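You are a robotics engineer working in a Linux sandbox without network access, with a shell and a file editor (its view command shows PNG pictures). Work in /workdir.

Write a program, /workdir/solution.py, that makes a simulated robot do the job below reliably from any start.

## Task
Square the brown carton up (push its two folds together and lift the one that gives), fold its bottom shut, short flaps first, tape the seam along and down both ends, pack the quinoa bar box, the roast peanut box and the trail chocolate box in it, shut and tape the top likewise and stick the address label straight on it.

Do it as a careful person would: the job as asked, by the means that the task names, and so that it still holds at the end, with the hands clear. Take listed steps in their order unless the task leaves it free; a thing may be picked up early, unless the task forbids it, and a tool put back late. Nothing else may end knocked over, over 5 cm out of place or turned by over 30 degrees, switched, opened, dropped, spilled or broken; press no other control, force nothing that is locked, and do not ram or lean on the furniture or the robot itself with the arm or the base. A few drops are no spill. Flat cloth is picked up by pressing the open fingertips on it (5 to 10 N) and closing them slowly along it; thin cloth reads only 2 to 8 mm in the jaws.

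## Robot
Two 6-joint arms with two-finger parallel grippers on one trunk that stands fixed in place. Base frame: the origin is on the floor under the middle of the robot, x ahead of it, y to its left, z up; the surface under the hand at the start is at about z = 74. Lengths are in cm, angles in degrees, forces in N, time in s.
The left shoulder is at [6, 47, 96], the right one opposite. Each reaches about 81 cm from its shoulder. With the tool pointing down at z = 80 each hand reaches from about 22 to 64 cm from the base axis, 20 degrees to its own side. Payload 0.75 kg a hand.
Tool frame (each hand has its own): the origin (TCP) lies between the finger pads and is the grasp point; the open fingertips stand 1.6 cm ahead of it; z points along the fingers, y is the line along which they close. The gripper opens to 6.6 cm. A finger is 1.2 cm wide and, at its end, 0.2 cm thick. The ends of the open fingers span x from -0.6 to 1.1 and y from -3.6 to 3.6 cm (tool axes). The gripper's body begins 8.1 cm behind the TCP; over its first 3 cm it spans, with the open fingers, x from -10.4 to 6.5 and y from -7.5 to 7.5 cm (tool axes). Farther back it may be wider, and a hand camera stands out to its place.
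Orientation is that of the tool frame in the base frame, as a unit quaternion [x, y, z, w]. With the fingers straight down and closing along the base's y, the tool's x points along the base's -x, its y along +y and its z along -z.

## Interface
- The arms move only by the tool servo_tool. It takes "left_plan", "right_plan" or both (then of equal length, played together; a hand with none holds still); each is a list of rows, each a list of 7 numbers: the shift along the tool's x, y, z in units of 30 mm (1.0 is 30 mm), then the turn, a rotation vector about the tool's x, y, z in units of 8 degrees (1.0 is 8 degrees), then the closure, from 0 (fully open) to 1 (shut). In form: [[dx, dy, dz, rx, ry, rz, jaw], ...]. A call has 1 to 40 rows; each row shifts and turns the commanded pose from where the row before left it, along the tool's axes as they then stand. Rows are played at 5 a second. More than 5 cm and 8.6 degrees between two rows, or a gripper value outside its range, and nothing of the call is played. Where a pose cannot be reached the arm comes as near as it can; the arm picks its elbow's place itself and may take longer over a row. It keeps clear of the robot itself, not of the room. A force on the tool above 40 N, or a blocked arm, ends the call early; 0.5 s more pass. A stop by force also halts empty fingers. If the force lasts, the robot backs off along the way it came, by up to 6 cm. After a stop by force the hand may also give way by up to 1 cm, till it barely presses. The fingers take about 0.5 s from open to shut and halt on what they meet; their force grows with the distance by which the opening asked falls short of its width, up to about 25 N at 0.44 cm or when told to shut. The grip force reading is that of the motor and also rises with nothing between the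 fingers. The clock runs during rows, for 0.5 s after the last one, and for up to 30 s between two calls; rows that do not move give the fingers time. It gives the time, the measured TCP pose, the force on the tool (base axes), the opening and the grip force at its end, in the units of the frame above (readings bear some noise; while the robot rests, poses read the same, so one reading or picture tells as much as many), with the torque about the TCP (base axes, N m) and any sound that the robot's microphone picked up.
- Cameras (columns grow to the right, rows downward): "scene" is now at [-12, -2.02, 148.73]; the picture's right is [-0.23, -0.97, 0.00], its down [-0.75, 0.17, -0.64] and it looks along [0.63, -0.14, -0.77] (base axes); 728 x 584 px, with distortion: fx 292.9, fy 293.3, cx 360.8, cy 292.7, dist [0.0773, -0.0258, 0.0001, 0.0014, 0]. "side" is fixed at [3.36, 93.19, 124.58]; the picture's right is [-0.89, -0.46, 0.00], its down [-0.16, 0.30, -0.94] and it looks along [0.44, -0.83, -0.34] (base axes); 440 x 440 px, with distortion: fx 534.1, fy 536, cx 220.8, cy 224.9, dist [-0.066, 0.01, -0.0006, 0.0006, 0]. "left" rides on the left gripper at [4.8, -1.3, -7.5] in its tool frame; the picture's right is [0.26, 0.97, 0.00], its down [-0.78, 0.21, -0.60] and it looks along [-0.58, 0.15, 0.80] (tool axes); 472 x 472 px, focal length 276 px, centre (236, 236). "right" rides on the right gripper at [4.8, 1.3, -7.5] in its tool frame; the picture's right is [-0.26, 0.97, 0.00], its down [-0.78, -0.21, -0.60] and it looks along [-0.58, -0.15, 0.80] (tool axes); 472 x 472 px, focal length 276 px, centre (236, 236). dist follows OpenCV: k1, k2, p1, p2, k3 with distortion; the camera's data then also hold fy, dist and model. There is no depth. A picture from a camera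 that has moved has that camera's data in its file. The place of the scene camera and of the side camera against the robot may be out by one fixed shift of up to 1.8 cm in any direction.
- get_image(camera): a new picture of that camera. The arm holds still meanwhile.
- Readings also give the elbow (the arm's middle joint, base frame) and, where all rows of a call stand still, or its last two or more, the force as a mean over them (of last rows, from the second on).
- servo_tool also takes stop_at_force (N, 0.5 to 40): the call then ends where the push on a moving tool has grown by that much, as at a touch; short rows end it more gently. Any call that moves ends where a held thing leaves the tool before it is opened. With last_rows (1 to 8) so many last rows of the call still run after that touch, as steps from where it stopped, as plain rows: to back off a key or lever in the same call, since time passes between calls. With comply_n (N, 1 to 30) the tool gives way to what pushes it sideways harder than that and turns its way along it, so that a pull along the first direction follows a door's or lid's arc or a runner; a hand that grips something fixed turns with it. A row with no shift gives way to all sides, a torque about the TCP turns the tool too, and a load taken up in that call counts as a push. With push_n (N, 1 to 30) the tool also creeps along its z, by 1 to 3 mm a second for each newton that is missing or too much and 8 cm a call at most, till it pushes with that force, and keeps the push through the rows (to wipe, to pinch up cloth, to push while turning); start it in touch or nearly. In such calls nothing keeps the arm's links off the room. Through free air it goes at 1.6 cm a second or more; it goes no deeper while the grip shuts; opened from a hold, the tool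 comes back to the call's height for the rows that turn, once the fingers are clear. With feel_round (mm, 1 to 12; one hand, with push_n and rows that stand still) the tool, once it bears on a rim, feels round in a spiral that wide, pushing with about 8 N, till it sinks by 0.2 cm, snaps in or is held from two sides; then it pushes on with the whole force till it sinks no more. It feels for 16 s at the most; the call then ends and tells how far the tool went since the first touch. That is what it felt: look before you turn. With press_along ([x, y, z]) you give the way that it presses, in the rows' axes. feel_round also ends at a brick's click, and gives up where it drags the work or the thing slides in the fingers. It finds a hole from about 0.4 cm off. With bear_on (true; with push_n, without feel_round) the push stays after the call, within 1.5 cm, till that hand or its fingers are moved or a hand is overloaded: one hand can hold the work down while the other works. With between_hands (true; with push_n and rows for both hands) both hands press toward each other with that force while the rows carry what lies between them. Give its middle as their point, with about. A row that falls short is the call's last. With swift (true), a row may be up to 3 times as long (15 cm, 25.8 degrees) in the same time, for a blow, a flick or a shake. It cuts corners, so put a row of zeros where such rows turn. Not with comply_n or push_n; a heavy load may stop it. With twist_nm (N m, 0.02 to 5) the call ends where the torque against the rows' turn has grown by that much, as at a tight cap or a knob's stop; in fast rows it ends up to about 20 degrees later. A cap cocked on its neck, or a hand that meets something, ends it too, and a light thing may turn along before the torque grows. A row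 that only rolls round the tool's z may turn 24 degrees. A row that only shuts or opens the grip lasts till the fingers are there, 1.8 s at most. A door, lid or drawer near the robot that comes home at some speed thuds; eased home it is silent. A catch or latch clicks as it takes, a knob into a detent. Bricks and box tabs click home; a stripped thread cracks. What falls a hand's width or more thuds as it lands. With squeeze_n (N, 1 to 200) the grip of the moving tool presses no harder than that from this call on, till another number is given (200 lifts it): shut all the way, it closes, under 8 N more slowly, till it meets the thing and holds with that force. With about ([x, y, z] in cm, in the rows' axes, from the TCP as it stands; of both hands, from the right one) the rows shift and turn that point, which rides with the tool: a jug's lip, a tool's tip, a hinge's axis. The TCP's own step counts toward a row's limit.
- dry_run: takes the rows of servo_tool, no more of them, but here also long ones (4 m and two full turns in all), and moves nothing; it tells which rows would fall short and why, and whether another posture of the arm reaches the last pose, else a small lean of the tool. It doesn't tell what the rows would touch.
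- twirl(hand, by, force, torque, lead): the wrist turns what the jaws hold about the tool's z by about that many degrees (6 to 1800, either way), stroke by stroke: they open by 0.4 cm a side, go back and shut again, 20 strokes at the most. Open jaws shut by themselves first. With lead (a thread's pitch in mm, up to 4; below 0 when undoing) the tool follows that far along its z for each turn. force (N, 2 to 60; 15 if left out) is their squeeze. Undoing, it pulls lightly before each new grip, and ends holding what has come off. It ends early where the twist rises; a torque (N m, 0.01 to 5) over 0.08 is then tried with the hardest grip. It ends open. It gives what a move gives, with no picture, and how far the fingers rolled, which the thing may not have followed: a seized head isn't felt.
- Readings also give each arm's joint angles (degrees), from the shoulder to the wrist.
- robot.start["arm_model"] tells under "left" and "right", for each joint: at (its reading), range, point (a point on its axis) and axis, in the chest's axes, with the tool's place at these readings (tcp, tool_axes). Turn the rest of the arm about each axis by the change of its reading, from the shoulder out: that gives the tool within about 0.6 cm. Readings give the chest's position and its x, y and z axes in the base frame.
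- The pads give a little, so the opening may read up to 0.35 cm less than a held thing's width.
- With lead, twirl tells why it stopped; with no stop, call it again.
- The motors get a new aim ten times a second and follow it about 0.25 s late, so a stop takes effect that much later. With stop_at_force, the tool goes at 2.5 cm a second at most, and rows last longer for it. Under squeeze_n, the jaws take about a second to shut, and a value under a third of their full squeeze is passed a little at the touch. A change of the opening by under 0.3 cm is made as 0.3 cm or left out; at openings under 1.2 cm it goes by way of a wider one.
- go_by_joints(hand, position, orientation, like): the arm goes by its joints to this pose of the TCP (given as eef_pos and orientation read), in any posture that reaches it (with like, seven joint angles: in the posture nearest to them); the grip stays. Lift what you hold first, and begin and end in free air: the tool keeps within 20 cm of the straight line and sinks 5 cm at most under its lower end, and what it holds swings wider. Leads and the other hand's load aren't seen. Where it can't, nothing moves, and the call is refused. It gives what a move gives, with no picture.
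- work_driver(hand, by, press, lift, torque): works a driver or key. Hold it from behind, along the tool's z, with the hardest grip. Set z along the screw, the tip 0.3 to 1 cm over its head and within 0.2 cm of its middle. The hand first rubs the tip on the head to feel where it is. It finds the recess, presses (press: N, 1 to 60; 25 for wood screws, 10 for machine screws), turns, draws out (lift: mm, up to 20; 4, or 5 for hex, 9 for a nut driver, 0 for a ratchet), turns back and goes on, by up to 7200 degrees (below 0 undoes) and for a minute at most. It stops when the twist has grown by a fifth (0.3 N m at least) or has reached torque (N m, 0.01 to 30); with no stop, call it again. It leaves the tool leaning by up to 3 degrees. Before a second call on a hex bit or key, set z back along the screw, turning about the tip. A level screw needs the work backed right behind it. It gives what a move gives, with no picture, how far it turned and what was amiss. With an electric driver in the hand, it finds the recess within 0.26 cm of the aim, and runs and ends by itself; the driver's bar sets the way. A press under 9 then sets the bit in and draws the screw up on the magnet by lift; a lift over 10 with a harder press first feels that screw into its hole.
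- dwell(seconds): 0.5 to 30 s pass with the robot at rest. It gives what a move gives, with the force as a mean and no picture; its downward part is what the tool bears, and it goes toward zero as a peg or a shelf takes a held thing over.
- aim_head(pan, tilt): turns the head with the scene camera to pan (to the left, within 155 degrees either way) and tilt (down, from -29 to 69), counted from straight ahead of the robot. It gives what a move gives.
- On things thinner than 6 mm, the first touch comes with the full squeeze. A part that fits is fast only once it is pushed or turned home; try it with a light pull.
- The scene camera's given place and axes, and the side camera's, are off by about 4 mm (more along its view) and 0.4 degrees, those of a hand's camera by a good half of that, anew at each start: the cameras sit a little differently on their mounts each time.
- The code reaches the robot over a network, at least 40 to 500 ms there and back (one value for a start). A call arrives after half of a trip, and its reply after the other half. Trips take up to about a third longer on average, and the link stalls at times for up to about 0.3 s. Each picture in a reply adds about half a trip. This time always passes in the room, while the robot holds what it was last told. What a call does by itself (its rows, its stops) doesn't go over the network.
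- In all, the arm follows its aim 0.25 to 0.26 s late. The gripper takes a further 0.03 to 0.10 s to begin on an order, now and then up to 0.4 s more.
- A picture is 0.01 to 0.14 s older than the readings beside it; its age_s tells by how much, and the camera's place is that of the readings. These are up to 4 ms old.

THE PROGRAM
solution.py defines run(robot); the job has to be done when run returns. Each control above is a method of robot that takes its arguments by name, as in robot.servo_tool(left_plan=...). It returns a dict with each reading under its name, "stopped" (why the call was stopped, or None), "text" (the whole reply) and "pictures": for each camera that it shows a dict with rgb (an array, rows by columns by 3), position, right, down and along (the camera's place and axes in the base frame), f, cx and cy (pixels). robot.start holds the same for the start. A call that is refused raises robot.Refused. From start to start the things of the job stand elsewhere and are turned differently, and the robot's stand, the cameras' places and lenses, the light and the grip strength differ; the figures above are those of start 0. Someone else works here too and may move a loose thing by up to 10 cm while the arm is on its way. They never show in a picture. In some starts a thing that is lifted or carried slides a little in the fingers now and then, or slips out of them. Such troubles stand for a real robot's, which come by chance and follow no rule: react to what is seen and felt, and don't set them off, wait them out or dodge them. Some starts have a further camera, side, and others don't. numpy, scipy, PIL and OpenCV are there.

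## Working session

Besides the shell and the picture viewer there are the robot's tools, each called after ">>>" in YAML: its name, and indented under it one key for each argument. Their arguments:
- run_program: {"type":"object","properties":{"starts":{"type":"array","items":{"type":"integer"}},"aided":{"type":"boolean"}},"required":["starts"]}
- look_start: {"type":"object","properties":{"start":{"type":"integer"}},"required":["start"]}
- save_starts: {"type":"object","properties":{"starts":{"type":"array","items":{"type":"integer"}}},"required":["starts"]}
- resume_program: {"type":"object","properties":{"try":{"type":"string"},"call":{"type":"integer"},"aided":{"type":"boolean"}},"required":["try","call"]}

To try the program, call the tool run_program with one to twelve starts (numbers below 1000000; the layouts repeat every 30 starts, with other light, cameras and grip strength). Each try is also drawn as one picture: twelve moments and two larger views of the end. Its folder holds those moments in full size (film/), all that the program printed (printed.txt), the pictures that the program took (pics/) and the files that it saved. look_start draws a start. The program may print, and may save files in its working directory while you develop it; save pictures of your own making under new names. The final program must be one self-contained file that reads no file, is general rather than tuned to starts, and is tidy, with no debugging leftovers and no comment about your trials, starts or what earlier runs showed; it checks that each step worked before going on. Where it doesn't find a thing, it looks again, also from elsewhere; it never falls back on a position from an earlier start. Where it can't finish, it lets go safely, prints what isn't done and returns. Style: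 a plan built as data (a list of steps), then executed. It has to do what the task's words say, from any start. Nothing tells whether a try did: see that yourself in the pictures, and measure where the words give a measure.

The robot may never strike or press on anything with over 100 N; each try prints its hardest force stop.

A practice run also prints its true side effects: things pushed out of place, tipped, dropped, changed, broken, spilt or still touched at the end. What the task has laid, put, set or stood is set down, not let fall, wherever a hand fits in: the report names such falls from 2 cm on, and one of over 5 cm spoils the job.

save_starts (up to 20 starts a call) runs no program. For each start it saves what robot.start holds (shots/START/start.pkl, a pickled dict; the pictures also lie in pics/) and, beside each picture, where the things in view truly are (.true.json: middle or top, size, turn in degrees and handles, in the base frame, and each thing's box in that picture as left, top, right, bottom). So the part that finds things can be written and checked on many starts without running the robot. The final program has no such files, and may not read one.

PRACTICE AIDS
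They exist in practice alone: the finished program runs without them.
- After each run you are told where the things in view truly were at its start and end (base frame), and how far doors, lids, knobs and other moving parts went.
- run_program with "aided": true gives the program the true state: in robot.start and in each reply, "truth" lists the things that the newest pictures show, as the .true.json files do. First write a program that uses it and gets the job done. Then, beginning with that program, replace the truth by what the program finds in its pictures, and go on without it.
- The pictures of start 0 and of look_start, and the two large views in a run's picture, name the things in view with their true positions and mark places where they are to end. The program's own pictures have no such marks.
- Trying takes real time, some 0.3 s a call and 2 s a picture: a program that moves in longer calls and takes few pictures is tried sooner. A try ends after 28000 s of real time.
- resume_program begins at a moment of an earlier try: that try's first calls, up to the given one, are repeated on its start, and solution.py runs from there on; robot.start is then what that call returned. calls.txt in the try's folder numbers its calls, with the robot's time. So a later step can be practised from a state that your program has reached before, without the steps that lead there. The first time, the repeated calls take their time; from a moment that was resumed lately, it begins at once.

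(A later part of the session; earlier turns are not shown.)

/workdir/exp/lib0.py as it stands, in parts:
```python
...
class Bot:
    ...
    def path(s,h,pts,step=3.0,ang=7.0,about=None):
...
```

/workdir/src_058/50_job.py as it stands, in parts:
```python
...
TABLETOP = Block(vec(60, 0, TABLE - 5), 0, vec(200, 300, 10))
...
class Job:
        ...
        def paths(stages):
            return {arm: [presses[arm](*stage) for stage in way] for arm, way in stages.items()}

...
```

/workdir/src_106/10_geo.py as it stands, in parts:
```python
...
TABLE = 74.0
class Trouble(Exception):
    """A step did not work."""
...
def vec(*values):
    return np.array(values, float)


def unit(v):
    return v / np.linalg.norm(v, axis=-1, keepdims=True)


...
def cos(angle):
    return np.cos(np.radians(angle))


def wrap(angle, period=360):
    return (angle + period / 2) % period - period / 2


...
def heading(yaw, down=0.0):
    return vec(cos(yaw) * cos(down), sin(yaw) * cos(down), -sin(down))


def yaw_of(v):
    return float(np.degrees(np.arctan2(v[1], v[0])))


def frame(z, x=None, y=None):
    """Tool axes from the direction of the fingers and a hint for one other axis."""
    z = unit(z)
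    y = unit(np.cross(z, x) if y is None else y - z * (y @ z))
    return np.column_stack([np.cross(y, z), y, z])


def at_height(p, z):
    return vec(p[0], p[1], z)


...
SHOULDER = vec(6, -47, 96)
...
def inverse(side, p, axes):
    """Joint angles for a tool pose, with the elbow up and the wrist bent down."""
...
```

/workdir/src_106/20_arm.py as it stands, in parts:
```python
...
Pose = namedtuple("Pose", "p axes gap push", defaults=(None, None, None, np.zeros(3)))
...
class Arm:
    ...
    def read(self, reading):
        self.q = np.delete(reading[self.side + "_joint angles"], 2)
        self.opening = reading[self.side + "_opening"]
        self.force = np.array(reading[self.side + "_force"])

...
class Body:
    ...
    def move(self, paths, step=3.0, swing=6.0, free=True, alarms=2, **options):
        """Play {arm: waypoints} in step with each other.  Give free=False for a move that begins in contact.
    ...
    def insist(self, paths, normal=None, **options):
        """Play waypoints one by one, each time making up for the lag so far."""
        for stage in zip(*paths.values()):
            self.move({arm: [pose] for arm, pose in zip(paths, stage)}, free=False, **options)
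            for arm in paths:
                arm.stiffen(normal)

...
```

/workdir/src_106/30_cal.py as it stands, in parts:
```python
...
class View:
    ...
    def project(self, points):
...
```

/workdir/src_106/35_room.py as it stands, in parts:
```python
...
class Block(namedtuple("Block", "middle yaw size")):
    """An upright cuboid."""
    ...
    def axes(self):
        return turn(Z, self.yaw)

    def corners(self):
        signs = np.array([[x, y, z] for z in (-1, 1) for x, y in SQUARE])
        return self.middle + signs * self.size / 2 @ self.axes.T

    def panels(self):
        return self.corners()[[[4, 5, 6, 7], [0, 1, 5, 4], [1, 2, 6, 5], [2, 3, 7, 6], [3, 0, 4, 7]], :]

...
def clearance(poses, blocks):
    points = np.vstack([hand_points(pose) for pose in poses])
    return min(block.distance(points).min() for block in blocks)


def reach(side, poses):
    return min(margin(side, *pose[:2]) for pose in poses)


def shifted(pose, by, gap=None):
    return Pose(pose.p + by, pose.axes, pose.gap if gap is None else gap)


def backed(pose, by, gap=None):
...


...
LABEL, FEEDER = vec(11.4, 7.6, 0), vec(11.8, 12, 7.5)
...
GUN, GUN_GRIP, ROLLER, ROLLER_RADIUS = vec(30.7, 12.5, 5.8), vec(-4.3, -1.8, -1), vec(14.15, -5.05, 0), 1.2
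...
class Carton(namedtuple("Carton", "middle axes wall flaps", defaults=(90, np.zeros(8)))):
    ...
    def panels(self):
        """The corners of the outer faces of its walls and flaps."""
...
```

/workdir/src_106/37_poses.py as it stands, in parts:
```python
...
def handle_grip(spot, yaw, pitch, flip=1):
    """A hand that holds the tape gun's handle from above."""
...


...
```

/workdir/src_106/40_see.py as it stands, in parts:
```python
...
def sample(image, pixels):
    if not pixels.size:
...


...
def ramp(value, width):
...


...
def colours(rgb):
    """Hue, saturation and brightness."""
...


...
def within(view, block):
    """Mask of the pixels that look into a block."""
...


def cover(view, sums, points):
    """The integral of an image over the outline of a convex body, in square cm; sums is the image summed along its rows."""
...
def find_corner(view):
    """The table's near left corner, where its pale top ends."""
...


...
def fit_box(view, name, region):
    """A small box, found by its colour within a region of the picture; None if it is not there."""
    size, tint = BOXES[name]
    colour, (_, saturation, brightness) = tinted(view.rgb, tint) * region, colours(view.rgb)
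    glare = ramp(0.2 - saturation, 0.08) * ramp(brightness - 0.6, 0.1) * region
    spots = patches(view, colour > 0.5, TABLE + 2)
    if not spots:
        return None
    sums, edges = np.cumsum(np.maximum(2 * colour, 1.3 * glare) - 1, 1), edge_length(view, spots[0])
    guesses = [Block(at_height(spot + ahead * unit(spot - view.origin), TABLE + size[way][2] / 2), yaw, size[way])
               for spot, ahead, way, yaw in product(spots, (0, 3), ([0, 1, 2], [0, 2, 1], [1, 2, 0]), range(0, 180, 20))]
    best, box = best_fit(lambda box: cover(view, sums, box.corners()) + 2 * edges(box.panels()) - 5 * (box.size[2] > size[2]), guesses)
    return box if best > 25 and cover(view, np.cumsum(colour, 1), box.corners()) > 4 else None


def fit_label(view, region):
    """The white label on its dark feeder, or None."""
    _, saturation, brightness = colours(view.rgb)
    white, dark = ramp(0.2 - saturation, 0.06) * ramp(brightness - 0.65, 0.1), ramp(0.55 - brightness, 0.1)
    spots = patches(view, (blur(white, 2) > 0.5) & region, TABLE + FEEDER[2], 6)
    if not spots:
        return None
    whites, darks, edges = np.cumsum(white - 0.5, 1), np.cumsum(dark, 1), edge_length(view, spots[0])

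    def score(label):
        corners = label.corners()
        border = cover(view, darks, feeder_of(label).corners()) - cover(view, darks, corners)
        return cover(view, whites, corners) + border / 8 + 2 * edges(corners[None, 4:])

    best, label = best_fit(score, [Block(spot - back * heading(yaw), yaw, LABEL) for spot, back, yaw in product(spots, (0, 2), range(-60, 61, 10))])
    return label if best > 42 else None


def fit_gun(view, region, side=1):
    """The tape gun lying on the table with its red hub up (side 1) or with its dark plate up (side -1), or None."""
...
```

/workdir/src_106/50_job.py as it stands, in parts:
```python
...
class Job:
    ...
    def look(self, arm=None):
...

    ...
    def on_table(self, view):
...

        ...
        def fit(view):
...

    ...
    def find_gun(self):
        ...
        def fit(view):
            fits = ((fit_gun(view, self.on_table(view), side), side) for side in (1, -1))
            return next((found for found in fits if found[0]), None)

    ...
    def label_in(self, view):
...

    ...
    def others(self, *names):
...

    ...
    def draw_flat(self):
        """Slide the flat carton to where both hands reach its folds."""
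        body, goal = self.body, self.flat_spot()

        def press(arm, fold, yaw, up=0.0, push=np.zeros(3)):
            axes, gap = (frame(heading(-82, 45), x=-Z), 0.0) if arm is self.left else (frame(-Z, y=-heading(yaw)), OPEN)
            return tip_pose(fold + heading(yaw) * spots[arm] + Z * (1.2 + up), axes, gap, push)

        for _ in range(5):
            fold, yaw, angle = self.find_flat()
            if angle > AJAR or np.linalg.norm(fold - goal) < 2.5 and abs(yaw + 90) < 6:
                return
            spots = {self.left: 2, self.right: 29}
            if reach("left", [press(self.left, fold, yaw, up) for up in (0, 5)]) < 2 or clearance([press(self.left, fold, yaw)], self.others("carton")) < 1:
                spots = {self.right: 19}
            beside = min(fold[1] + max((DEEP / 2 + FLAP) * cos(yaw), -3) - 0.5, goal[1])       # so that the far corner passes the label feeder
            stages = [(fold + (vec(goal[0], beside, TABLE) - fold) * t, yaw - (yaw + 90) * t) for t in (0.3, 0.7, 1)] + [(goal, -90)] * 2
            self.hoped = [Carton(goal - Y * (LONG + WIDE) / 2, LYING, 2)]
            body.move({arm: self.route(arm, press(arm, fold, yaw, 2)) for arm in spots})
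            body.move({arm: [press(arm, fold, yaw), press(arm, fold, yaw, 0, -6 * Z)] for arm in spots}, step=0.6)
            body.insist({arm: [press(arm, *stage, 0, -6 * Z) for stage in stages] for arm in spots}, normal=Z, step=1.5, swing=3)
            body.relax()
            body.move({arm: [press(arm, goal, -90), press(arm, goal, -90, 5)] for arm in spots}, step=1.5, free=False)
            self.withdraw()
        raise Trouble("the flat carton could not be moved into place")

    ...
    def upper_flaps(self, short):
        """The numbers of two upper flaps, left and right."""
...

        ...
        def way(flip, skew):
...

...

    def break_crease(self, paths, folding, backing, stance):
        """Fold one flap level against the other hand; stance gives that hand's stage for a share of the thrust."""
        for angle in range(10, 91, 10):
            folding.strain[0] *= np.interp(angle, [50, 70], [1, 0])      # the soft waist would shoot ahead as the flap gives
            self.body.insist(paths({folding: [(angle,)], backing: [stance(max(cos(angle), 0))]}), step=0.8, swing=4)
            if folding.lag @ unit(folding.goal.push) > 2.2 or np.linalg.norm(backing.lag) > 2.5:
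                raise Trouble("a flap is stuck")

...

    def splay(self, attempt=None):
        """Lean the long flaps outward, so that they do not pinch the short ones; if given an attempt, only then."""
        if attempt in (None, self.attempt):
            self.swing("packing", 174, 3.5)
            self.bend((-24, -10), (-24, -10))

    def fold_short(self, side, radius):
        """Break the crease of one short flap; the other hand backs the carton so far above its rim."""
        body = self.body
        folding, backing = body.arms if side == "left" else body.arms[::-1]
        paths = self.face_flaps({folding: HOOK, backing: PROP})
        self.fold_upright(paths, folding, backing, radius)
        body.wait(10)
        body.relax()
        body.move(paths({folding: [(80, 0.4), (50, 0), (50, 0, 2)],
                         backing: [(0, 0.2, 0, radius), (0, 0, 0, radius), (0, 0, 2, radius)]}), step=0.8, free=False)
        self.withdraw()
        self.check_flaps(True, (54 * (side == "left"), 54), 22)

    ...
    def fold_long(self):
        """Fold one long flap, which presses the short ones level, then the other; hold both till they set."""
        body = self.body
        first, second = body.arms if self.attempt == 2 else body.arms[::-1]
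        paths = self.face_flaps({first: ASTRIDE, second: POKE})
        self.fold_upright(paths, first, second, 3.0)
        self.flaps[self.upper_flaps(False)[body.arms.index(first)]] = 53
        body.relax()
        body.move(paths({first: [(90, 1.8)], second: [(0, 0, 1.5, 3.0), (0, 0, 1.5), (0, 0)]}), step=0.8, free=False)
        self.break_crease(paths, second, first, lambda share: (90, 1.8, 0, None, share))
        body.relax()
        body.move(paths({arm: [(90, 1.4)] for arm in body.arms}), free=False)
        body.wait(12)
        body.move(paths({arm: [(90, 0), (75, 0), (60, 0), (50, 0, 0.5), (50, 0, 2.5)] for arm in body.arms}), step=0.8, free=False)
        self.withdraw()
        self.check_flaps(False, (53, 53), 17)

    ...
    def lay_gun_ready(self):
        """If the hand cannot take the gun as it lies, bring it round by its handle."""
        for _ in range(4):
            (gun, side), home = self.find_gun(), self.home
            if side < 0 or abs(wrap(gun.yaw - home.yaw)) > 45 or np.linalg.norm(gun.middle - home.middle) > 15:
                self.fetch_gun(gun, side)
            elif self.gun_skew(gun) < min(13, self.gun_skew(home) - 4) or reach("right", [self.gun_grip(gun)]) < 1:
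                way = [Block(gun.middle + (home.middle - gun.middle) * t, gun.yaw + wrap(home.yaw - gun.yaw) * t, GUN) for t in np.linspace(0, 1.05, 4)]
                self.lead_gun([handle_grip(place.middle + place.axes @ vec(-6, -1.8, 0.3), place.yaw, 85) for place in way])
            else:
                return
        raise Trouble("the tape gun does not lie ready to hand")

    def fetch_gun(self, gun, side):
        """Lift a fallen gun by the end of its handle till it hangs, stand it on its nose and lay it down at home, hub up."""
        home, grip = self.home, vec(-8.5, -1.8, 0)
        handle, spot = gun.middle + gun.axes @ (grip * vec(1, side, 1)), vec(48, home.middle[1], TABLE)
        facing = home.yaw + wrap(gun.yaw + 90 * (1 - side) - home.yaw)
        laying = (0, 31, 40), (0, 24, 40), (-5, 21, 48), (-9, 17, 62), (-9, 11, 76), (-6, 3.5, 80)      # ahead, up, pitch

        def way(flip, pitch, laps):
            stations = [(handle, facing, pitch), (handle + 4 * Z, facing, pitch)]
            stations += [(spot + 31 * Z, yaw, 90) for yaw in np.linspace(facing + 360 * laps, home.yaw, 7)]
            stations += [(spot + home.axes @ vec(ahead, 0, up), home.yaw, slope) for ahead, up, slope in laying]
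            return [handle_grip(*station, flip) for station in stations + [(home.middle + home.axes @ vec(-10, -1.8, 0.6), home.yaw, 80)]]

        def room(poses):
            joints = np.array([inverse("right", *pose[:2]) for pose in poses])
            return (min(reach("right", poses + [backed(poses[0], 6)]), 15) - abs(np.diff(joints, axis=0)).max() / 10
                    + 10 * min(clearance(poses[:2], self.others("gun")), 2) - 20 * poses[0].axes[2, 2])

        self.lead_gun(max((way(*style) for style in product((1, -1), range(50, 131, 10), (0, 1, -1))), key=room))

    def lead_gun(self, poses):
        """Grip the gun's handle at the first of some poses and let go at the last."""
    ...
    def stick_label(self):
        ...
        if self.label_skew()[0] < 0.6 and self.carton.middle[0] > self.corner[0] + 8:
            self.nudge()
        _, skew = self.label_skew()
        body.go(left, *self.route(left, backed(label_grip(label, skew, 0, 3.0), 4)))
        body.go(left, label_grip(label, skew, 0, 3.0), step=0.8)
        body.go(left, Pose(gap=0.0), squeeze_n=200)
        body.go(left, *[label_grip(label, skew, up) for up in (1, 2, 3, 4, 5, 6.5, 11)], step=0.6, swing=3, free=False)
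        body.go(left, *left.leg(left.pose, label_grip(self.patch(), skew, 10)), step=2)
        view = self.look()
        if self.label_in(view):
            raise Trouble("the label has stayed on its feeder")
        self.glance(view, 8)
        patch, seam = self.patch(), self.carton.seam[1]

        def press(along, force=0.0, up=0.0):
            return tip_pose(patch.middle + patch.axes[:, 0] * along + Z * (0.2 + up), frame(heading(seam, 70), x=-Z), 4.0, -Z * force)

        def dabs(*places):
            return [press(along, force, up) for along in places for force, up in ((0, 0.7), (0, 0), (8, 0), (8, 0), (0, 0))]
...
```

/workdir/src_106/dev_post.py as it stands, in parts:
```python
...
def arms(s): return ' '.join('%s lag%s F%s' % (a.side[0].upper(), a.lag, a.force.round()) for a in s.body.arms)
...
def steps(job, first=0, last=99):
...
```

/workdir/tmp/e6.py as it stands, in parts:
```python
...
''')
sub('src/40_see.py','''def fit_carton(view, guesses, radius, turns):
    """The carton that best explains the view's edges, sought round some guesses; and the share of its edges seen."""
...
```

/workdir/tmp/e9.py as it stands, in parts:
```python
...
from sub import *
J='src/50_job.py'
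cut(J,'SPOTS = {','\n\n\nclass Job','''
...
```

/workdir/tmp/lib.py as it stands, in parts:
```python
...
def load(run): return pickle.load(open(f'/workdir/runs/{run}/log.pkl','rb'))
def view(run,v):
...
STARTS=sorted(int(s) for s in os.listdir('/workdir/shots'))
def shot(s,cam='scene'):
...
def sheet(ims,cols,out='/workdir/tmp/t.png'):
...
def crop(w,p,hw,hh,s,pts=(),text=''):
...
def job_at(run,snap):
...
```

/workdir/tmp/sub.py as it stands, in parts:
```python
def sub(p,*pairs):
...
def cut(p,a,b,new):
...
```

View /workdir/tmp/t.png

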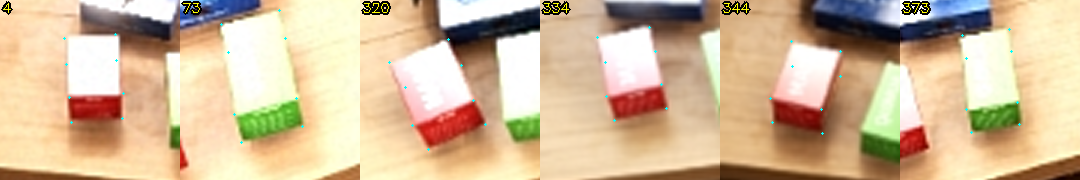

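```bash
cd /workdir && cat > tmp/e.py <<'E'
exec(open('tmp/sub.py').read())
cut('src/40_see.py','    guesses = [Block(at_height(spot + ahead * unit(spot - view.origin)','    return box if best > 25','''
    def lying(sides):
        guesses = [Block(at_height(spot + ahead * unit(spot - view.origin), TABLE + sides[2] / 2), yaw, sides)
                   for spot, ahead, yaw in product(spots, (0, 3, 6), range(0, 180, 20))]
        return best_fit(lambda box: cover(view, sums, box.corners()) + 2 * edges(box.panels()) - 5 * (sides[2] > size[2]), guesses)

    best, box = max((lying(size[way]) for way in ([0, 1, 2], [0, 2, 1], [1, 2, 0])), key=lambda fit: fit[0])
''')
E
python3 tmp/e.py; cat > tmp/x.py <<'E'
exec(open('/workdir/tmp/lib.py').read())
_bf=best_fit; B=[0]
def best_fit(*a,**k):
    r=_bf(*a,**k); B[0]=r; return r
ims=[]
for d in sorted(glob.glob('runs/09[5-9]*')+glob.glob('runs/10*')):
    run=d[5:]
    if not os.path.exists(d+'/log.pkl'): continue
    L=load(run); o=[]
    V=[v for v in L['views'] if v['name'][3:]=='s.png']
    for v in [v for v in V if v['step'].startswith('1 ')][-1:]+[v for v in V if v['step'].startswith('26 ')]:
        job=Job.__new__(Job); job.corner=v['world']['corner']; w=view(run,v); B[0]=(0,None); job.label_in(w); o.append('%s:%.0f'%(v['name'][:3],B[0][0]))
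        if 25<B[0][0]<56: ims.append(crop(w,B[0][1].middle,36,36,2.5,B[0][1].corners(),run[:3]+'/'+run[-2:]+' '+o[-1]))
    if o: print(run,*o)
sheet(ims[-24:],8)
E
time python3 tmp/x.py
```

```text
096_start18 679:60 680:60 688:31 700:62
097_start32 035:63 525:63 526:63 534:27 546:61
097_start34 035:65 559:65 560:64 566:24 578:60
097_start38 035:61 526:61 527:61 533:36 546:58
097_start39 035:58 542:59 543:59 549:24 561:58
097_start40 035:62 542:62 543:62 551:28 563:63
097_start41 035:66
097_start47 035:57
097_start49 035:66 538:66 539:66 543:66 551:38 563:60
097_start51 035:62 695:62 696:62 702:31 714:61
097_start52 035:59 560:59 561:59 567:27 579:60
097_start53 035:61 535:62 536:61 544:1 557:60
097_start54 035:59 550:59 551:59 559:24 572:58
100_start34 035:64
100_start39 035:59
100_start40 035:60
100_start41 035:66
100_start51 035:61
100_start52 035:59
100_start53 035:61
100_start54 035:59
101_start34 035:62
101_start40 035:60
101_start41 035:66
101_start51 035:64
101_start53 035:61
106_start60 035:65 551:65 552:65 558:27 570:59
106_start61 035:60 681:60 682:61 688:30 700:58
106_start63 035:62
106_start65 035:63 538:63 539:63 545:23 557:60
106_start66 035:63 537:63 538:63 544:35 556:54
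106_start67 035:72 530:72 531:72 537:28 550:58
106_start72 035:58
106_start73 052:52
106_start78 035:63 527:63 528:63 536:16 549:58
106_start79 035:63 556:62 557:62 561:62 569:28 581:58
106_start85 035:61 531:61 532:61 540:31 553:64
106_start86 035:63 559:63 560:63 568:26 581:60
real	0m56.258s
user	0m54.547s
sys	0m1.057s
```

View /workdir/tmp/t.png

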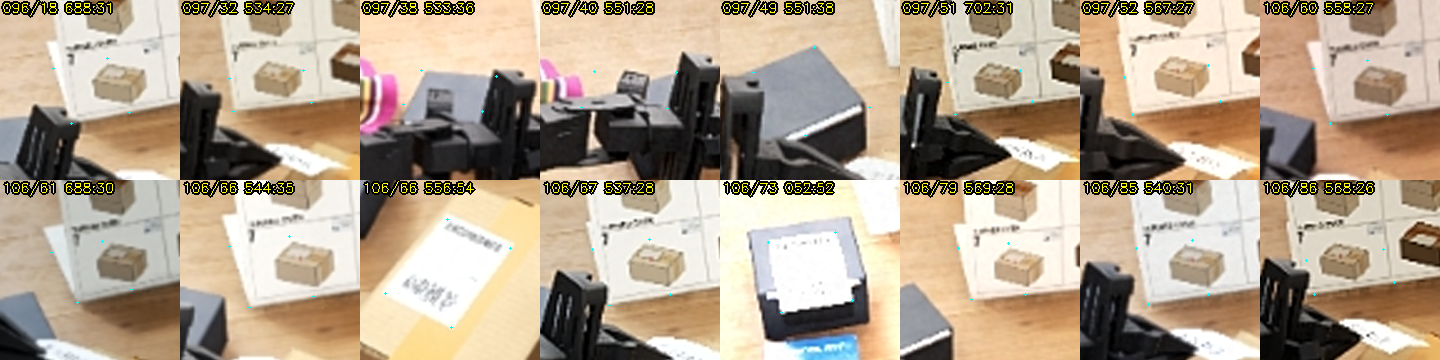

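```bash
cd /workdir && cat > tmp/x.py <<'E'
exec(open('/workdir/tmp/lib.py').read())
R=[]
for s in STARTS:
    w,T=shot(s); job=Job.__new__(Job); job.corner=find_corner(w); k=next((k for k in T if 'address label' in k),None)
    if not k: continue
    reg=within(w, Block(job.corner + vec(26, -30, FEEDER[2]), 0, vec(30, 36, 0)))
    br=np.median(w.rgb[job.on_table(w)])/255; lab=Block(vec(*T[k]['centre']),wrap(T[k]['yaw'],90),LABEL); V=colours(w.rgb)[2]
    a=within(w,lab._replace(size=LABEL*0.7)); f=within(w,Block(lab.middle+lab.axes@vec(2.8,0,0),lab.yaw,vec(10.5,10.5,0)))&~within(w,lab._replace(size=LABEL+vec(3,3,0)))
    R.append((br,s,np.percentile(V[a],75),np.percentile(V[f],60),crop(w,lab.middle,30,30,2,(),'%d %.2f'%(s,br))))
R.sort(key=lambda r:r[0])
for r in R[:8]+R[-16:]: print('%.2f %d label %.2f feeder %.2f'%r[:4])
sheet([r[4] for r in R[:8]+R[-16:]],12)
E
python3 tmp/x.py
```

```text
0.40 354 label 0.42 feeder 0.44
0.40 375 label 0.44 feeder 0.45
0.45 34 label 0.47 feeder 0.50
0.46 310 label 1.00 feeder 0.64
0.46 377 label 0.89 feeder 0.08
0.46 318 label 0.95 feeder 0.44
0.47 2 label 0.78 feeder 0.56
0.48 341 label 0.61 feeder 0.61
0.67 39 label 0.95 feeder 0.19
0.67 349 label 0.97 feeder 0.71
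0.67 380 label 0.85 feeder 0.97
0.68 62 label 1.00 feeder 0.71
0.68 302 label 0.94 feeder 0.61
0.69 38 label 1.00 feeder 0.99
0.69 4 label 0.74 feeder 0.78
0.70 334 label 1.00 feeder 0.95
0.71 336 label 0.58 feeder 0.64
0.71 342 label 0.99 feeder 0.68
0.73 11 label 1.00 feeder 0.80
0.74 3 label 1.00 feeder 0.79
0.78 373 label 1.00 feeder 0.83
0.80 320 label 1.00 feeder 0.87
0.87 309 label 1.00 feeder 0.90
0.89 73 label 1.00 feeder 0.91
```

View /workdir/tmp/t.png

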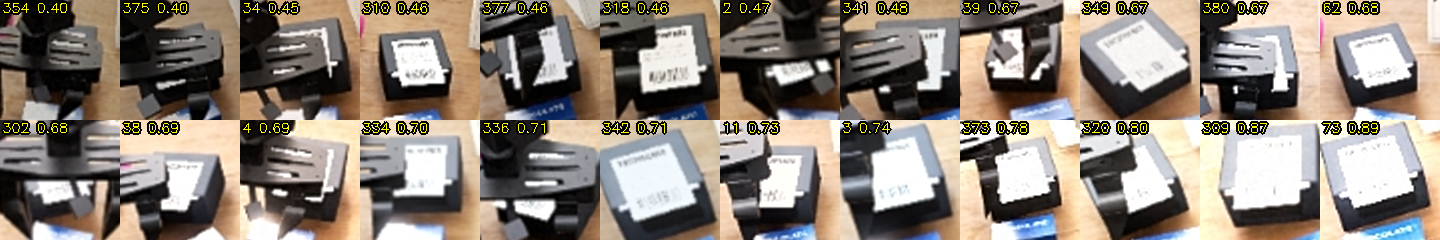

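```bash
cd /workdir && cat > tmp/e.py <<'E'
exec(open('tmp/sub.py').read())
sub('src/40_see.py','''    white, dark = ramp(0.2 - saturation, 0.06) * ramp(brightness - 0.65, 0.1), ramp(0.55 - brightness, 0.1)
''','''    brightness = brightness / (brightness * region).max(initial=0.5)
    white, dark = ramp(0.2 - saturation, 0.06) * ramp(brightness - 0.78, 0.1), ramp(0.65 - brightness, 0.2)
''')
E
python3 tmp/e.py; cat > tmp/x.py <<'E'
exec(open('/workdir/tmp/lib.py').read())
_bf=best_fit; B=[0]
def best_fit(*a,**k):
    r=_bf(*a,**k); B[0]=r; return r
for d in sorted(glob.glob('runs/097*')+glob.glob('runs/106*')):
    run=d[5:]
    if not os.path.exists(d+'/log.pkl'): continue
    L=load(run); o=[]
    V=[v for v in L['views'] if v['name'][3:]=='s.png']
    for v in [v for v in V if v['step'].startswith('1 ')][-1 if '73' not in run else -10::3]+[v for v in V if v['step'].startswith('26 ')][-2:-1]:
        job=Job.__new__(Job); job.corner=v['world']['corner']; w=view(run,v); rgb=w.rgb; o.append('|')
        for g in (0.75,1,1.3):
            w.rgb=(rgb*g).clip(0,255).astype(np.uint8); B[0]=(0,None); job.label_in(w); t=v['truth'].get('address label')
            o.append('%.0f'%B[0][0]+('(%.1f,%.0f)'%(np.linalg.norm((B[0][1].middle-t['centre'])[:2]),wrap(B[0][1].yaw-t['yaw'],90)) if t and v['step'].startswith('1 ') and B[0][1] else ''))
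    if o: print(run,*o)
E
time python3 tmp/x.py
```

```text
097_start32 | 63(0.9,0) 63(0.9,0) 59(0.9,0) | 27 27 29
097_start34 | 61(0.7,-1) 61(0.7,-1) 62(0.7,-1) | 25 25 27
097_start38 | 61(0.6,0) 61(0.6,0) 7(12.0,41) | 27 27 48
097_start39 | 59(0.2,-0) 59(0.2,-0) 49(0.3,-0) | 25 26 34
097_start40 | 62(0.6,1) 62(0.6,1) 36(1.5,0) | 27 27 41
097_start41 | 66(1.0,-0) 66(1.0,-0) 35(2.4,-15)
097_start47 | 57(0.3,-1) 57(0.3,-1) 54(0.3,-1)
097_start49 | 66(0.3,-1) 66(0.3,-1) 37(20.0,-22) | 28 28 59
097_start51 | 61(0.7,-0) 61(0.7,-0) 58(0.8,-0) | 26 26 31
097_start52 | 60(0.8,-1) 60(0.8,-1) 55(0.8,-1) | 28 28 32
097_start53 | 63(1.3,1) 62(1.3,0) 60(1.3,0) | 1 1 14
097_start54 | 59(0.6,0) 59(0.7,0) 55(0.6,0) | 25 23 25
106_start60 | 65(0.5,-0) 65(0.5,-0) 59(0.4,-0) | 26 26 28
106_start61 | 61(0.6,1) 61(0.6,1) 58(0.6,1) | 9 10 28
106_start63 | 63(0.6,-1) 63(0.6,-1) 57(0.6,-1)
106_start65 | 63(1.0,-1) 63(1.0,-1) 37(17.4,-8) | 13 24 33
106_start66 | 63(1.0,-1) 63(0.9,-0) 44(22.5,18) | 33 33 36
106_start67 | 71(0.4,0) 71(0.4,0) 65(0.4,0) | 26 26 31
106_start72 | 59(0.4,0) 58(0.4,0) 34(23.7,9)
106_start73 | 52(0.9,-1) 52(0.8,-1) 37(1.1,-1) | 52(0.9,-1) 52(0.9,-1) 37(1.0,-2) | 52(0.9,-1) 52(0.9,-1) 40(0.6,1) | 52(0.8,-0) 52(0.8,-1) 40(0.7,1)
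106_start78 | 63(1.0,0) 63(1.0,0) 30(4.7,31) | 31 31 37
106_start79 | 64(0.5,-1) 64(0.5,-1) 45(4.5,-1) | 28 28 54
106_start85 | 62(1.1,1) 62(1.1,1) 57(1.1,0) | 27 27 31
106_start86 | 61(0.5,0) 61(0.5,0) 59(0.5,0) | 16 16 25
real	1m7.378s
user	1m5.475s
sys	0m1.551s
```

```bash
cd /workdir && cat > tmp/x.py <<'E'
exec(open('/workdir/tmp/lib.py').read())
ims=[]
for s in (300,301,302,305,309,312,313,317,318,319):
    w,T=shot(s); c=find_corner(w); xs,ys=np.arange(80,-10,-0.5),np.arange(10,-160,-0.5)
    im=sample(w.rgb,w.project(c+np.stack(np.meshgrid(xs,ys,0,indexing='ij'),-1)[:,:,0])).copy()
    for x in (0,42,60): im[int((80-x)*2),::3]=(0,255,255)
    for y in (0,-110,-130): im[::3,int((10-y)*2)]=(0,255,255)
    cv2.putText(im,'%d %s'%(s,c[:2]),(2,12),0,0.45,(0,0,0),2); ims.append(im)
sheet(ims,4)
E
python3 tmp/x.py
```

```text
(no output)
```

View /workdir/tmp/t.png

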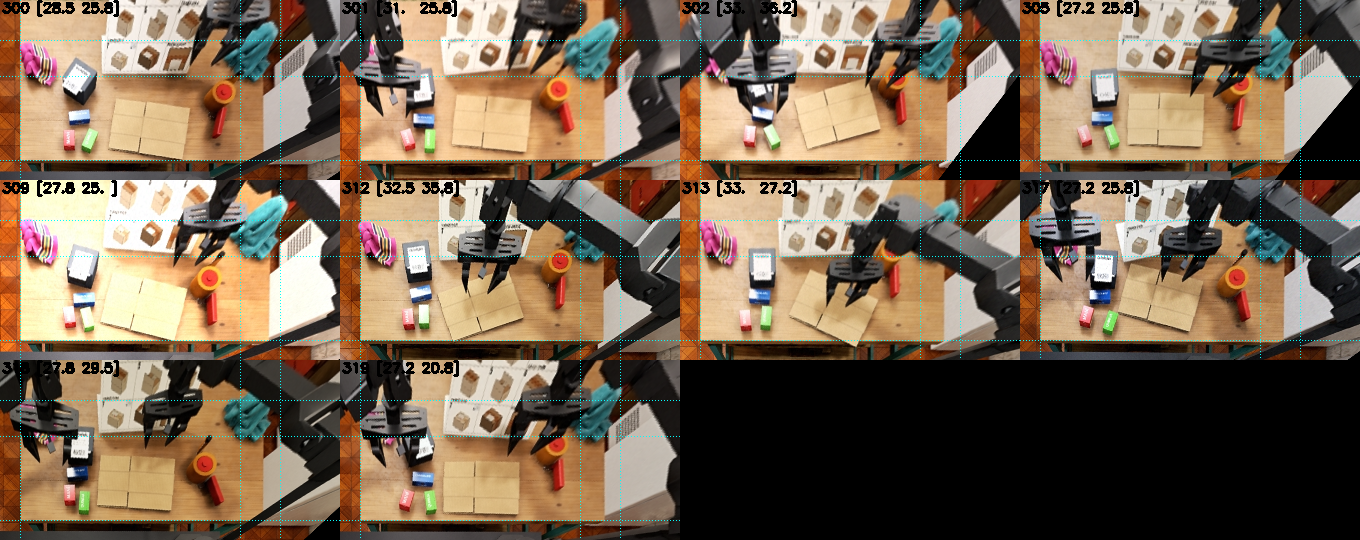

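```bash
cd /workdir && cat > tmp/e.py <<'E'
exec(open('tmp/sub.py').read())
sub('src/50_job.py','''            fits = ((fit_gun(view, self.on_table(view), side), side) for side in (1, -1))
''','''            region = within(view, Block(self.corner + vec(32, -70, 2), 0, vec(64, 96, 4)))
            fits = ((fit_gun(view, region, side), side) for side in (1, -1))
''','''        view = self.look()
        if self.label_in(view):
''','''        view = self.look()
        if (stayed := self.label_in(view)) and np.linalg.norm(stayed.middle - label.middle) < 1.5:
''','''        self.fold_upright(paths, folding, backing, radius)
''','''        self.fold_upright(paths, folding, backing, True, radius)
''','''        self.fold_upright(paths, first, second, 3.0)
''','''        self.fold_upright(paths, first, second, False, 3.0)
''','''self.break_crease(paths, second, first, lambda''','''self.break_crease(paths, second, first, False, lambda''',
'''        first, second = body.arms if self.attempt == 2 else body.arms[::-1]
''','''        left, right = self.flaps[self.upper_flaps(False)]
        first, second = body.arms if right < 40 and (left > 40 or self.attempt == 2) else body.arms[::-1]
''')
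cut('src/50_job.py','    def break_crease(','    def splay(','''    def break_crease(self, paths, folding, backing, short, stance):
        """Fold one flap level against the other hand; stance gives that hand's stage for a share of the thrust."""
        rest = self.flaps[self.upper_flaps(short)[self.body.arms.index(folding)]]
        for angle in range(10, 91, 10):
            share = float(angle > rest)
            folding.strain[0] *= np.interp(angle, [50, 70], [1, 0])      # the soft waist would shoot ahead as the flap gives
            for _ in range(3):      # a hand that falls behind loses its lever
                self.body.insist(paths({folding: [(angle, share)], backing: [stance(share * cos(angle))]}), step=0.8, swing=4)
                if np.linalg.norm(folding.lag) < 1:
                    break
            if max(np.linalg.norm(arm.lag) for arm in self.body.arms) > 2.5:
                raise Trouble("a flap is stuck")

    def fold_upright(self, paths, folding, backing, short, radius):
        """Fold one flap while the other hand backs the carton at a distance above the opposite crease."""
        self.body.move(paths({folding: [(0, 0, 2), (0, 0, 2), (0, 0)], backing: [(0, 0, 2), (0, 0, 2, radius), (0, 0, 0, radius)]}), step=0.8)
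        self.break_crease(paths, folding, backing, short, lambda share: (0, share, 0, radius))

''')
E
python3 tmp/e.py; cat tmp/mk.py; ls exp | tr '\n' ' '; cat exp/diag.py
```

```text
# mk.py exp [run snapshot]: development build -> solution.py, then the kinematic check
import sys,pickle,glob,base64,zlib,subprocess
src=''.join(open(f).read() for f in sorted(glob.glob('src/[0-8]*.py')))+open('src/dev_pre.py').read()
if len(sys.argv)>3:
    S=pickle.load(open(f'runs/{sys.argv[2]}/log.pkl','rb'))['snaps'][sys.argv[3]]; print('resume',sys.argv[2],'call',S['n'])
    src+=f'SNAP=pickle.loads(zlib.decompress(base64.b64decode({base64.b64encode(zlib.compress(pickle.dumps(S)))!r})))\n'
    src+=f'FROM={sys.argv[-1]!r}\n'
else: src+='SNAP=None\n'
open('solution.py','w').write(src+open('src/dev_post.py').read()+open(f'exp/{sys.argv[1]}.py').read())
all.py b10.py c1.py creep.py diag.py e1.py e10.py e11.py e2.py e3.py e4.py e5.py e6.py e7.py e8.py e9.py f1.py f2.py f3.py f4.py f5.py f6.py f7.py f8.py f9.py g1.py g2.py g3.py g4.py g5.py g6.py g7.py g8.py gs.py h1.py h2.py h3.py k1.py lib0.py m1.py m2.py part.py roll.py roll2.py roll3.py roll4.py shear.py su.py truth.py PICS = 1
def dev(job):
    steps(job, int(FROM) if SNAP else 0)
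```

```bash
cd /workdir && cat > exp/one.py <<'E'
PICS = 1
def dev(job):
    steps(job, int(FROM), int(FROM))
E
cat tmp/fall.sh; cat tmp/mc.sh; cat tmp/go.sh; python3 tmp/mk.py one 106_start63 end 13; cat tmp/fake.py | head -60
```

```text
export OMP_NUM_THREADS=1; for s in ${@:-0 1 2 3 4 5 6 7 8 9 10 11}; do echo $s; done | xargs -P2 -I{} sh -c 'echo "{}: $(python3 tmp/fake.py {} 2>&1 | cut -c1-400 | tail -4)"'
export OMP_NUM_THREADS=1; seq $1 $2 | xargs -P2 -I{} sh -c 'echo "{}: $(SEED={} python3 tmp/fake.py 1 2>&1 | cut -c1-400 | grep -v "^end at call.*26 stick_label $" | tail -5)"' | grep -v ": $"
python3 tmp/mk.py exp/$1.py $2 $3 && python3 tmp/fake.py $2 $3
resume 106_start63 call 289
# kinematic stand-in: fake.py [start]
import sys,pickle,numpy as np,os,io,contextlib,json,glob
from scipy.spatial.transform import Rotation as Rot
G={'FAKE':True}; src=''.join(open(f).read() for f in sorted(glob.glob('src/[0-8]*.py')))+open('src/dev_pre.py').read()+'SNAP=None\n'+open('src/dev_post.py').read()+open('exp/all.py').read(); D='/tmp/fk'+sys.argv[1]+os.environ.get('SEED',''); os.makedirs(D,exist_ok=True); os.chdir(D); exec(src,G)
class F:
    class Refused(Exception): pass
    def __init__(s,r):
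        s.start=dict(r); s.r=dict(r); s.c={}; s.d={}
        for i,h in enumerate(('left','right')):
            q=np.delete(r[h+'_joint angles'],2); s.d[h]=G['SNAP']['arms'][i]['drift'] if G['SNAP'] else np.zeros(6); s.c[h]=G['SNAP']['arms'][i]['aim'] if G['SNAP'] else G['forward'](h,q-G['sag'](q))
    def servo_tool(s,**k):
        for h in('left','right'):
            for row in k.get(h+'_plan',[]):
                p,R=s.c[h]; row=np.array(row)
                if not k.get('swift') and(np.linalg.norm(row[:3])*3>5 or np.linalg.norm(row[3:6])*8>8.6): print('!! long row',row)
                s.c[h]=p+R@row[:3]*3,R@Rot.from_rotvec(np.radians(row[3:6]*8)).as_matrix(); q=G['inverse'](h,*s.c[h]); q=q+G['sag'](q)
                old=np.delete(s.r[h+'_joint angles'],2); q=np.clip(old,q-G['FRICTION'],q+G['FRICTION'])
                if abs(q-old).max()>30: print('!! jump',h,old.round(),q.round())
                s.r[h+'_joint angles']=list(np.insert(q,2,0)); s.r[h+'_opening']=6.6*(1-row[6])
        s.r['stopped']=None
        if k.get('squeeze_n')==12: s.r['left_opening']=4.8
        if k.get('squeeze_n')==200: s.r['right_opening']=2.2
        s.r['heard']='rip, snap' if np.random.rand()<float(os.environ.get('RIP',1)) else ''
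        return dict(s.r)
    def get_image(s,camera): return dict(pictures={camera:dict(rgb=np.zeros((8,8,3),np.uint8),f=1,cx=1,cy=1,position=[0,0,0],right=[1,0,0],down=[0,1,0],along=[0,0,1])})
    def dwell(s,**k): return dict(s.r)
    aim_head=dwell
if G['SNAP']: r=dict(G['SNAP']['reading'],text='')
else:
    s=sys.argv[1]; r=pickle.load(open(f'/workdir/shots/{s}/start.pkl','rb')); r['text']=''; r['truth']=[t for f in glob.glob(f'/workdir/shots/{s}/pics/*.true.json') for t in json.load(open(f))['things']]
if not G['SNAP'] and not any('gun' in t['name'] for t in r['truth']): r['truth'].append(dict(name='red tape gun',centre=[57,-66,76.9],yaw=0,size=[30.7,12.5,5.8],handles=[[48,-68,76.9]]))
if not G['SNAP'] and not any('brown carton'==t['name'] for t in r['truth']): r['truth']+=[dict(name='brown carton',centre=[48,-26,74.2],yaw=-88,tilt=0)]
T={t['name']:t for t in r['truth']}; G['T']=T; G['OFF']=np.array(eval(os.environ.get('OFF','0,0,0')))
exec("""
def _blk(t): return Block(vec(*t['centre']), t['yaw'], vec(*t['size']))
CORNER = vec(32.5 if T['quinoa bar box']['centre'][0] > 38 else 27, 35.5 if T['roast peanut box']['centre'][1] > 7 else 25.5, TABLE)
import os; SEED = os.environ.get('SEED'); RNG = np.random.default_rng(int(SEED or 0)); U = lambda a, b=None: RNG.uniform(*((-a, a) if b is None else (a, b))) * bool(SEED)
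if SEED:
    CORNER = vec(*[(27, 25.5), (32.5, 25.5), (32.5, 35.5), (27, 31), (27.5, 20.3)][int(SEED) % 5], TABLE) + vec(U(0.7), U(0.7), 0)
    for k, (x0, x1, y0, y1, a0, a1) in {'brown carton': (12, 22, -58, -51, -106, -70), 'quinoa bar box': (8, 11, -36, -31, -40, 30), 'roast peanut box': (8, 11, -25, -22, -25, 30),
            'trail chocolate box': (19, 22, -32, -27, -110, -65), 'address label': (28, 33.5, -32, -26, -128, -70), 'red tape gun': (17, 31, -97, -86, -15, 18)}.items():
        T[k] = dict(T[k], centre=at_height(CORNER + vec(U(x0, x1), U(y0, y1), 0), T[k]['centre'][2]), yaw=U(a0, a1))
def jitter(g, d, a, w=0): return g._replace(middle=g.middle + d * U(0, 1) ** 0.5 * heading(U(180)), axes=turn(Z, U(a)) @ g.axes, wall=89 + U(w) if w else g.wall)
W = {k: _blk(T[k]) for k in BOXES}; c = T['brown carton']; a = heading(c['yaw']); W['c'] = Carton(c['centre'] + 7.5 * a, np.column_stack([a, Z, np.cross(a, Z)]), 2); N = [0]
solve_errors = lambda v: (np.zeros((3, 12)), 999, 999); find_corner = lambda v: CORNER; within = lambda *a: np.ones((8, 8), bool)
fit_box = lambda v, n, r: W[n]; W['g'] = _blk(T['red tape gun']); fit_gun = lambda *a: W['g']; hook(Job, 'withdraw', lambda *a: 'lay_gun_ready' in [f.name for f in traceback.extract_stack()] and W.update(g=JOB.home)); cover = lambda *a: 99; paler = lambda *a: True
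fit_label = lambda *a: None if JOB.left.gap == 0 else Block(vec(*T['address label']['centre']), T['address label']['yaw'] + 90, LABEL)
fit_held_gun = lambda v, m, A: (m, A, 9); taped = lambda v, s, a: np.ones(len(s), bool)
def fit_carton(v, gs, *a):
    who = [f.name for f in traceback.extract_stack()]; g = W['c']
    if 'draw_flat' in who:
        N[0] += 1
        if N[0] > 1: a = heading(-90 + U(5.5)); g = Carton(JOB.flat_spot() + vec(U(1.6), U(1.6), 0) + 18.5 * a, np.column_stack([a, Z, np.cross(a, Z)]), 2)
    elif 'square_up' in who: w = 25 if g.wall < 9 else 89 + U(5); g = jitter(g._replace(wall=w, middle=g.middle + g.axes[:, 0] * (7.5 * (cos(w) - cos(g.wall)) - 1.8)), 0.7, 1.5)
    elif not gs[-1].lying: g = gs[-1]
    if 'fold_long' in who and JOB.robot.step.split()[0] in ('12','24') and 'check_flaps' in who: g = g._replace(middle=g.middle + OFF)
    if 'check_turned' in who: g = jitter(gs[-1], 1.5, 5, 4)
    if 'swing' in who and JOB.hoped: g = jitter(g, 1.4, 3, 4)
    if 'check_flaps' in who: g = jitter(g, 2.5, 4) if JOB.robot.step.split()[0] in ('9','21') else jitter(g, 1.2, 3)
    W['c'] = g = g.resting(g.middle); return g, .5
```

```bash
cd /workdir && cat > tmp/x.py <<'E'
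exec(open('/workdir/tmp/lib.py').read())
job=job_at('106_start63','end')
def lead(poses): 
    J=np.array([inverse('right',*p[:2]) for p in poses]); job.out='%3.0f/%2.0f/%2.0f'%(reach('right',poses+[backed(poses[0],6)]),abs(np.diff(J,axis=0)).max(),np.degrees(np.arcsin(-poses[0].axes[2,2])))
job.lead_gun=lead
for x,y in ((77.6,-70.7),(70,-50),(78,-45),(60,-80),(45,-75)):
  for side in (-1,1):
    o=[]
    for yaw in (-90,-45,-15,17,45,90,180):
        job.fetch_gun(Block(vec(x,y,76.9),yaw,GUN),side); o.append(job.out)
    print(x,y,side,*o)
E
python3 tmp/x.py
```

```text
77.6 -70.7 -1 -13/65/90  -0/58/50   6/58/60   1/58/50 -13/65/90 -13/65/90 -13/65/90
77.6 -70.7 1 -13/65/90   6/58/50  10/68/50 -13/65/90 -13/65/90 -13/65/90 -13/65/90
70 -50 -1 -13/65/90  14/58/60   6/58/90   9/58/90  16/58/70 -13/65/90  -7/58/50
70 -50 1 -13/65/90  15/58/80  16/58/80  16/58/80  11/58/60 -13/65/90  -6/58/50
78 -45 -1 -13/65/90 -13/65/90   6/58/60   8/58/70   4/58/50 -13/65/90 -13/65/90
78 -45 1 -13/65/90   1/58/50  13/58/60  14/65/50  -8/58/50 -13/65/90 -13/65/90
60 -80 -1   3/58/70  15/58/70   6/58/90   9/58/90  -2/58/80  -6/58/50 -13/65/90
60 -80 1  12/58/70  16/58/80  16/58/80  12/59/60 -13/65/90 -13/65/90  -2/58/50
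45 -75 -1  16/58/90   7/58/80   6/58/90   9/58/90  16/58/90  16/58/90  16/58/80
45 -75 1  16/58/90  16/58/90  16/58/90  16/58/90  16/58/90  16/58/80   6/58/90
```

```bash
cd /workdir && cat > tmp/e.py <<'E'
exec(open('tmp/sub.py').read())
sub('src/50_job.py','''                    + 10 * min(clearance(poses[:2], self.others("gun")), 2) - 20 * poses[0].axes[2, 2])

        self.lead_gun(max((way(*style) for style in product((1, -1), range(50, 131, 10), (0, 1, -1))), key=room))
''','''                    + 10 * min(clearance(poses[:2], self.others("gun") + [TABLETOP]), 1) - 20 * poses[0].axes[2, 2])

        poses = max((way(*style) for style in product((1, -1), range(50, 131, 10), (0, 1, -1))), key=room)
        if reach("right", poses[:2]) < 6:       # too far off to be lifted: draw it nearer first
            end = handle - 5.5 * gun.axes[:, 0]
            poses = max(([handle_grip(end + far * heading(yaw_of(SHOULDER - end)), gun.yaw, pitch, flip) for far in (0, 10)]
                         for pitch, flip in product((35, 50, 65), (1, -1))), key=room)
        self.lead_gun(poses)
''','''        for _ in range(4):
            (gun, side), home''','''        for _ in range(5):
            (gun, side), home''')
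E
python3 tmp/e.py; python3 tmp/x.py; python3 tmp/mk.py one 106_start63 end 13
```

```text
77.6 -70.7 -1 -13/ 1/65  11/33/50   6/58/60  10/33/50 -13/41/65 -13/ 1/65 -13/ 0/65
77.6 -70.7 1 -13/17/65  15/33/50  10/68/50   3/39/50 -13/13/65 -13/ 1/65 -13/ 0/65
70 -50 -1 -13/29/65  14/58/60   6/58/90   9/58/90  16/58/70 -13/38/65 -13/ 0/65
70 -50 1 -13/48/65  15/58/80  16/58/80  16/58/80  11/58/60 -13/ 1/65 -13/ 0/65
78 -45 -1 -13/ 1/65  -2/44/50   6/58/60   8/58/70   9/37/65 -13/ 1/65 -13/ 0/65
78 -45 1 -13/ 1/65   6/39/65  13/58/60  14/65/50   3/39/50 -13/ 1/65 -13/ 0/65
60 -80 -1   7/38/65  15/58/70   6/58/90   9/58/90 -13/55/65 -13/ 1/65 -13/ 0/65
60 -80 1  12/58/70  16/58/80  16/58/80  12/59/60 -13/54/65 -13/ 1/65 -13/ 0/65
45 -75 -1  16/58/90   7/58/80   6/58/90   9/58/90  16/58/90  16/58/90  16/58/80
45 -75 1  16/58/90  16/58/90  16/58/90  16/58/90  16/58/90  16/58/80   6/58/90
resume 106_start63 call 289
```

```bash
cd /workdir && cat > tmp/e.py <<'E'
exec(open('tmp/sub.py').read())
cut('src/50_job.py','            end = handle - 5.5','        self.lead_gun(poses)','''            out = yaw_of(handle - SHOULDER)
            grips = [Pose(handle + gun.axes @ vec(along, 0, 0.7), frame(heading(out, pitch), y=flip * gun.axes[:, 1]), 0.0)
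                     for along, pitch, flip in product((-5, 2), (40, 50, 65), (1, -1))]
            poses = max(([grip, shifted(grip, -10 * heading(out))] for grip in grips), key=room)
''')
sub('src/50_job.py','''        home, grip = self.home, vec(-8.5, -1.8, 0)
        handle, spot = gun.middle + gun.axes @ (grip * vec(1, side, 1)), vec(48, home.middle[1], TABLE)
''','''        home, handle = self.home, gun.middle + gun.axes @ vec(-8.5, -1.8 * side, 0)
        spot = vec(48, home.middle[1], TABLE)
''','if reach("right", poses[:2]) < 6: ','if reach("right", poses[:2]) < 3: ')
E
python3 tmp/e.py; python3 tmp/x.py; python3 tmp/mk.py one 106_start63 end 13
```

```text
77.6 -70.7 -1 -13/40/65  10/37/65   6/58/60  12/35/65   1/43/50 -13/ 1/65 -13/ 0/65
77.6 -70.7 1   1/41/50   6/58/50  10/68/50   6/40/65  -4/48/50 -13/ 0/65 -13/ 0/65
70 -50 -1   6/40/65  14/58/60   6/58/90   9/58/90  16/58/70  13/34/65   0/41/50
70 -50 1  13/34/65  15/58/80  16/58/80  16/58/80  11/58/60   4/42/65  -0/41/50
78 -45 -1 -13/39/65   9/38/65   6/58/60   8/58/70   4/58/50   0/43/50 -13/ 0/65
78 -45 1   0/41/50  12/32/65  13/58/60  14/65/50  10/36/65 -13/43/65 -13/ 0/65
60 -80 -1  12/32/65  15/58/70   6/58/90   9/58/90  10/30/65   7/39/65  -1/39/50
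60 -80 1  12/58/70  16/58/80  16/58/80  12/59/60  13/34/65  -4/52/65  -2/50/65
45 -75 -1  16/58/90   7/58/80   6/58/90   9/58/90  16/58/90  16/58/90  16/58/80
45 -75 1  16/58/90  16/58/90  16/58/90  16/58/90  16/58/90  16/58/80   6/58/90
resume 106_start63 call 289
```

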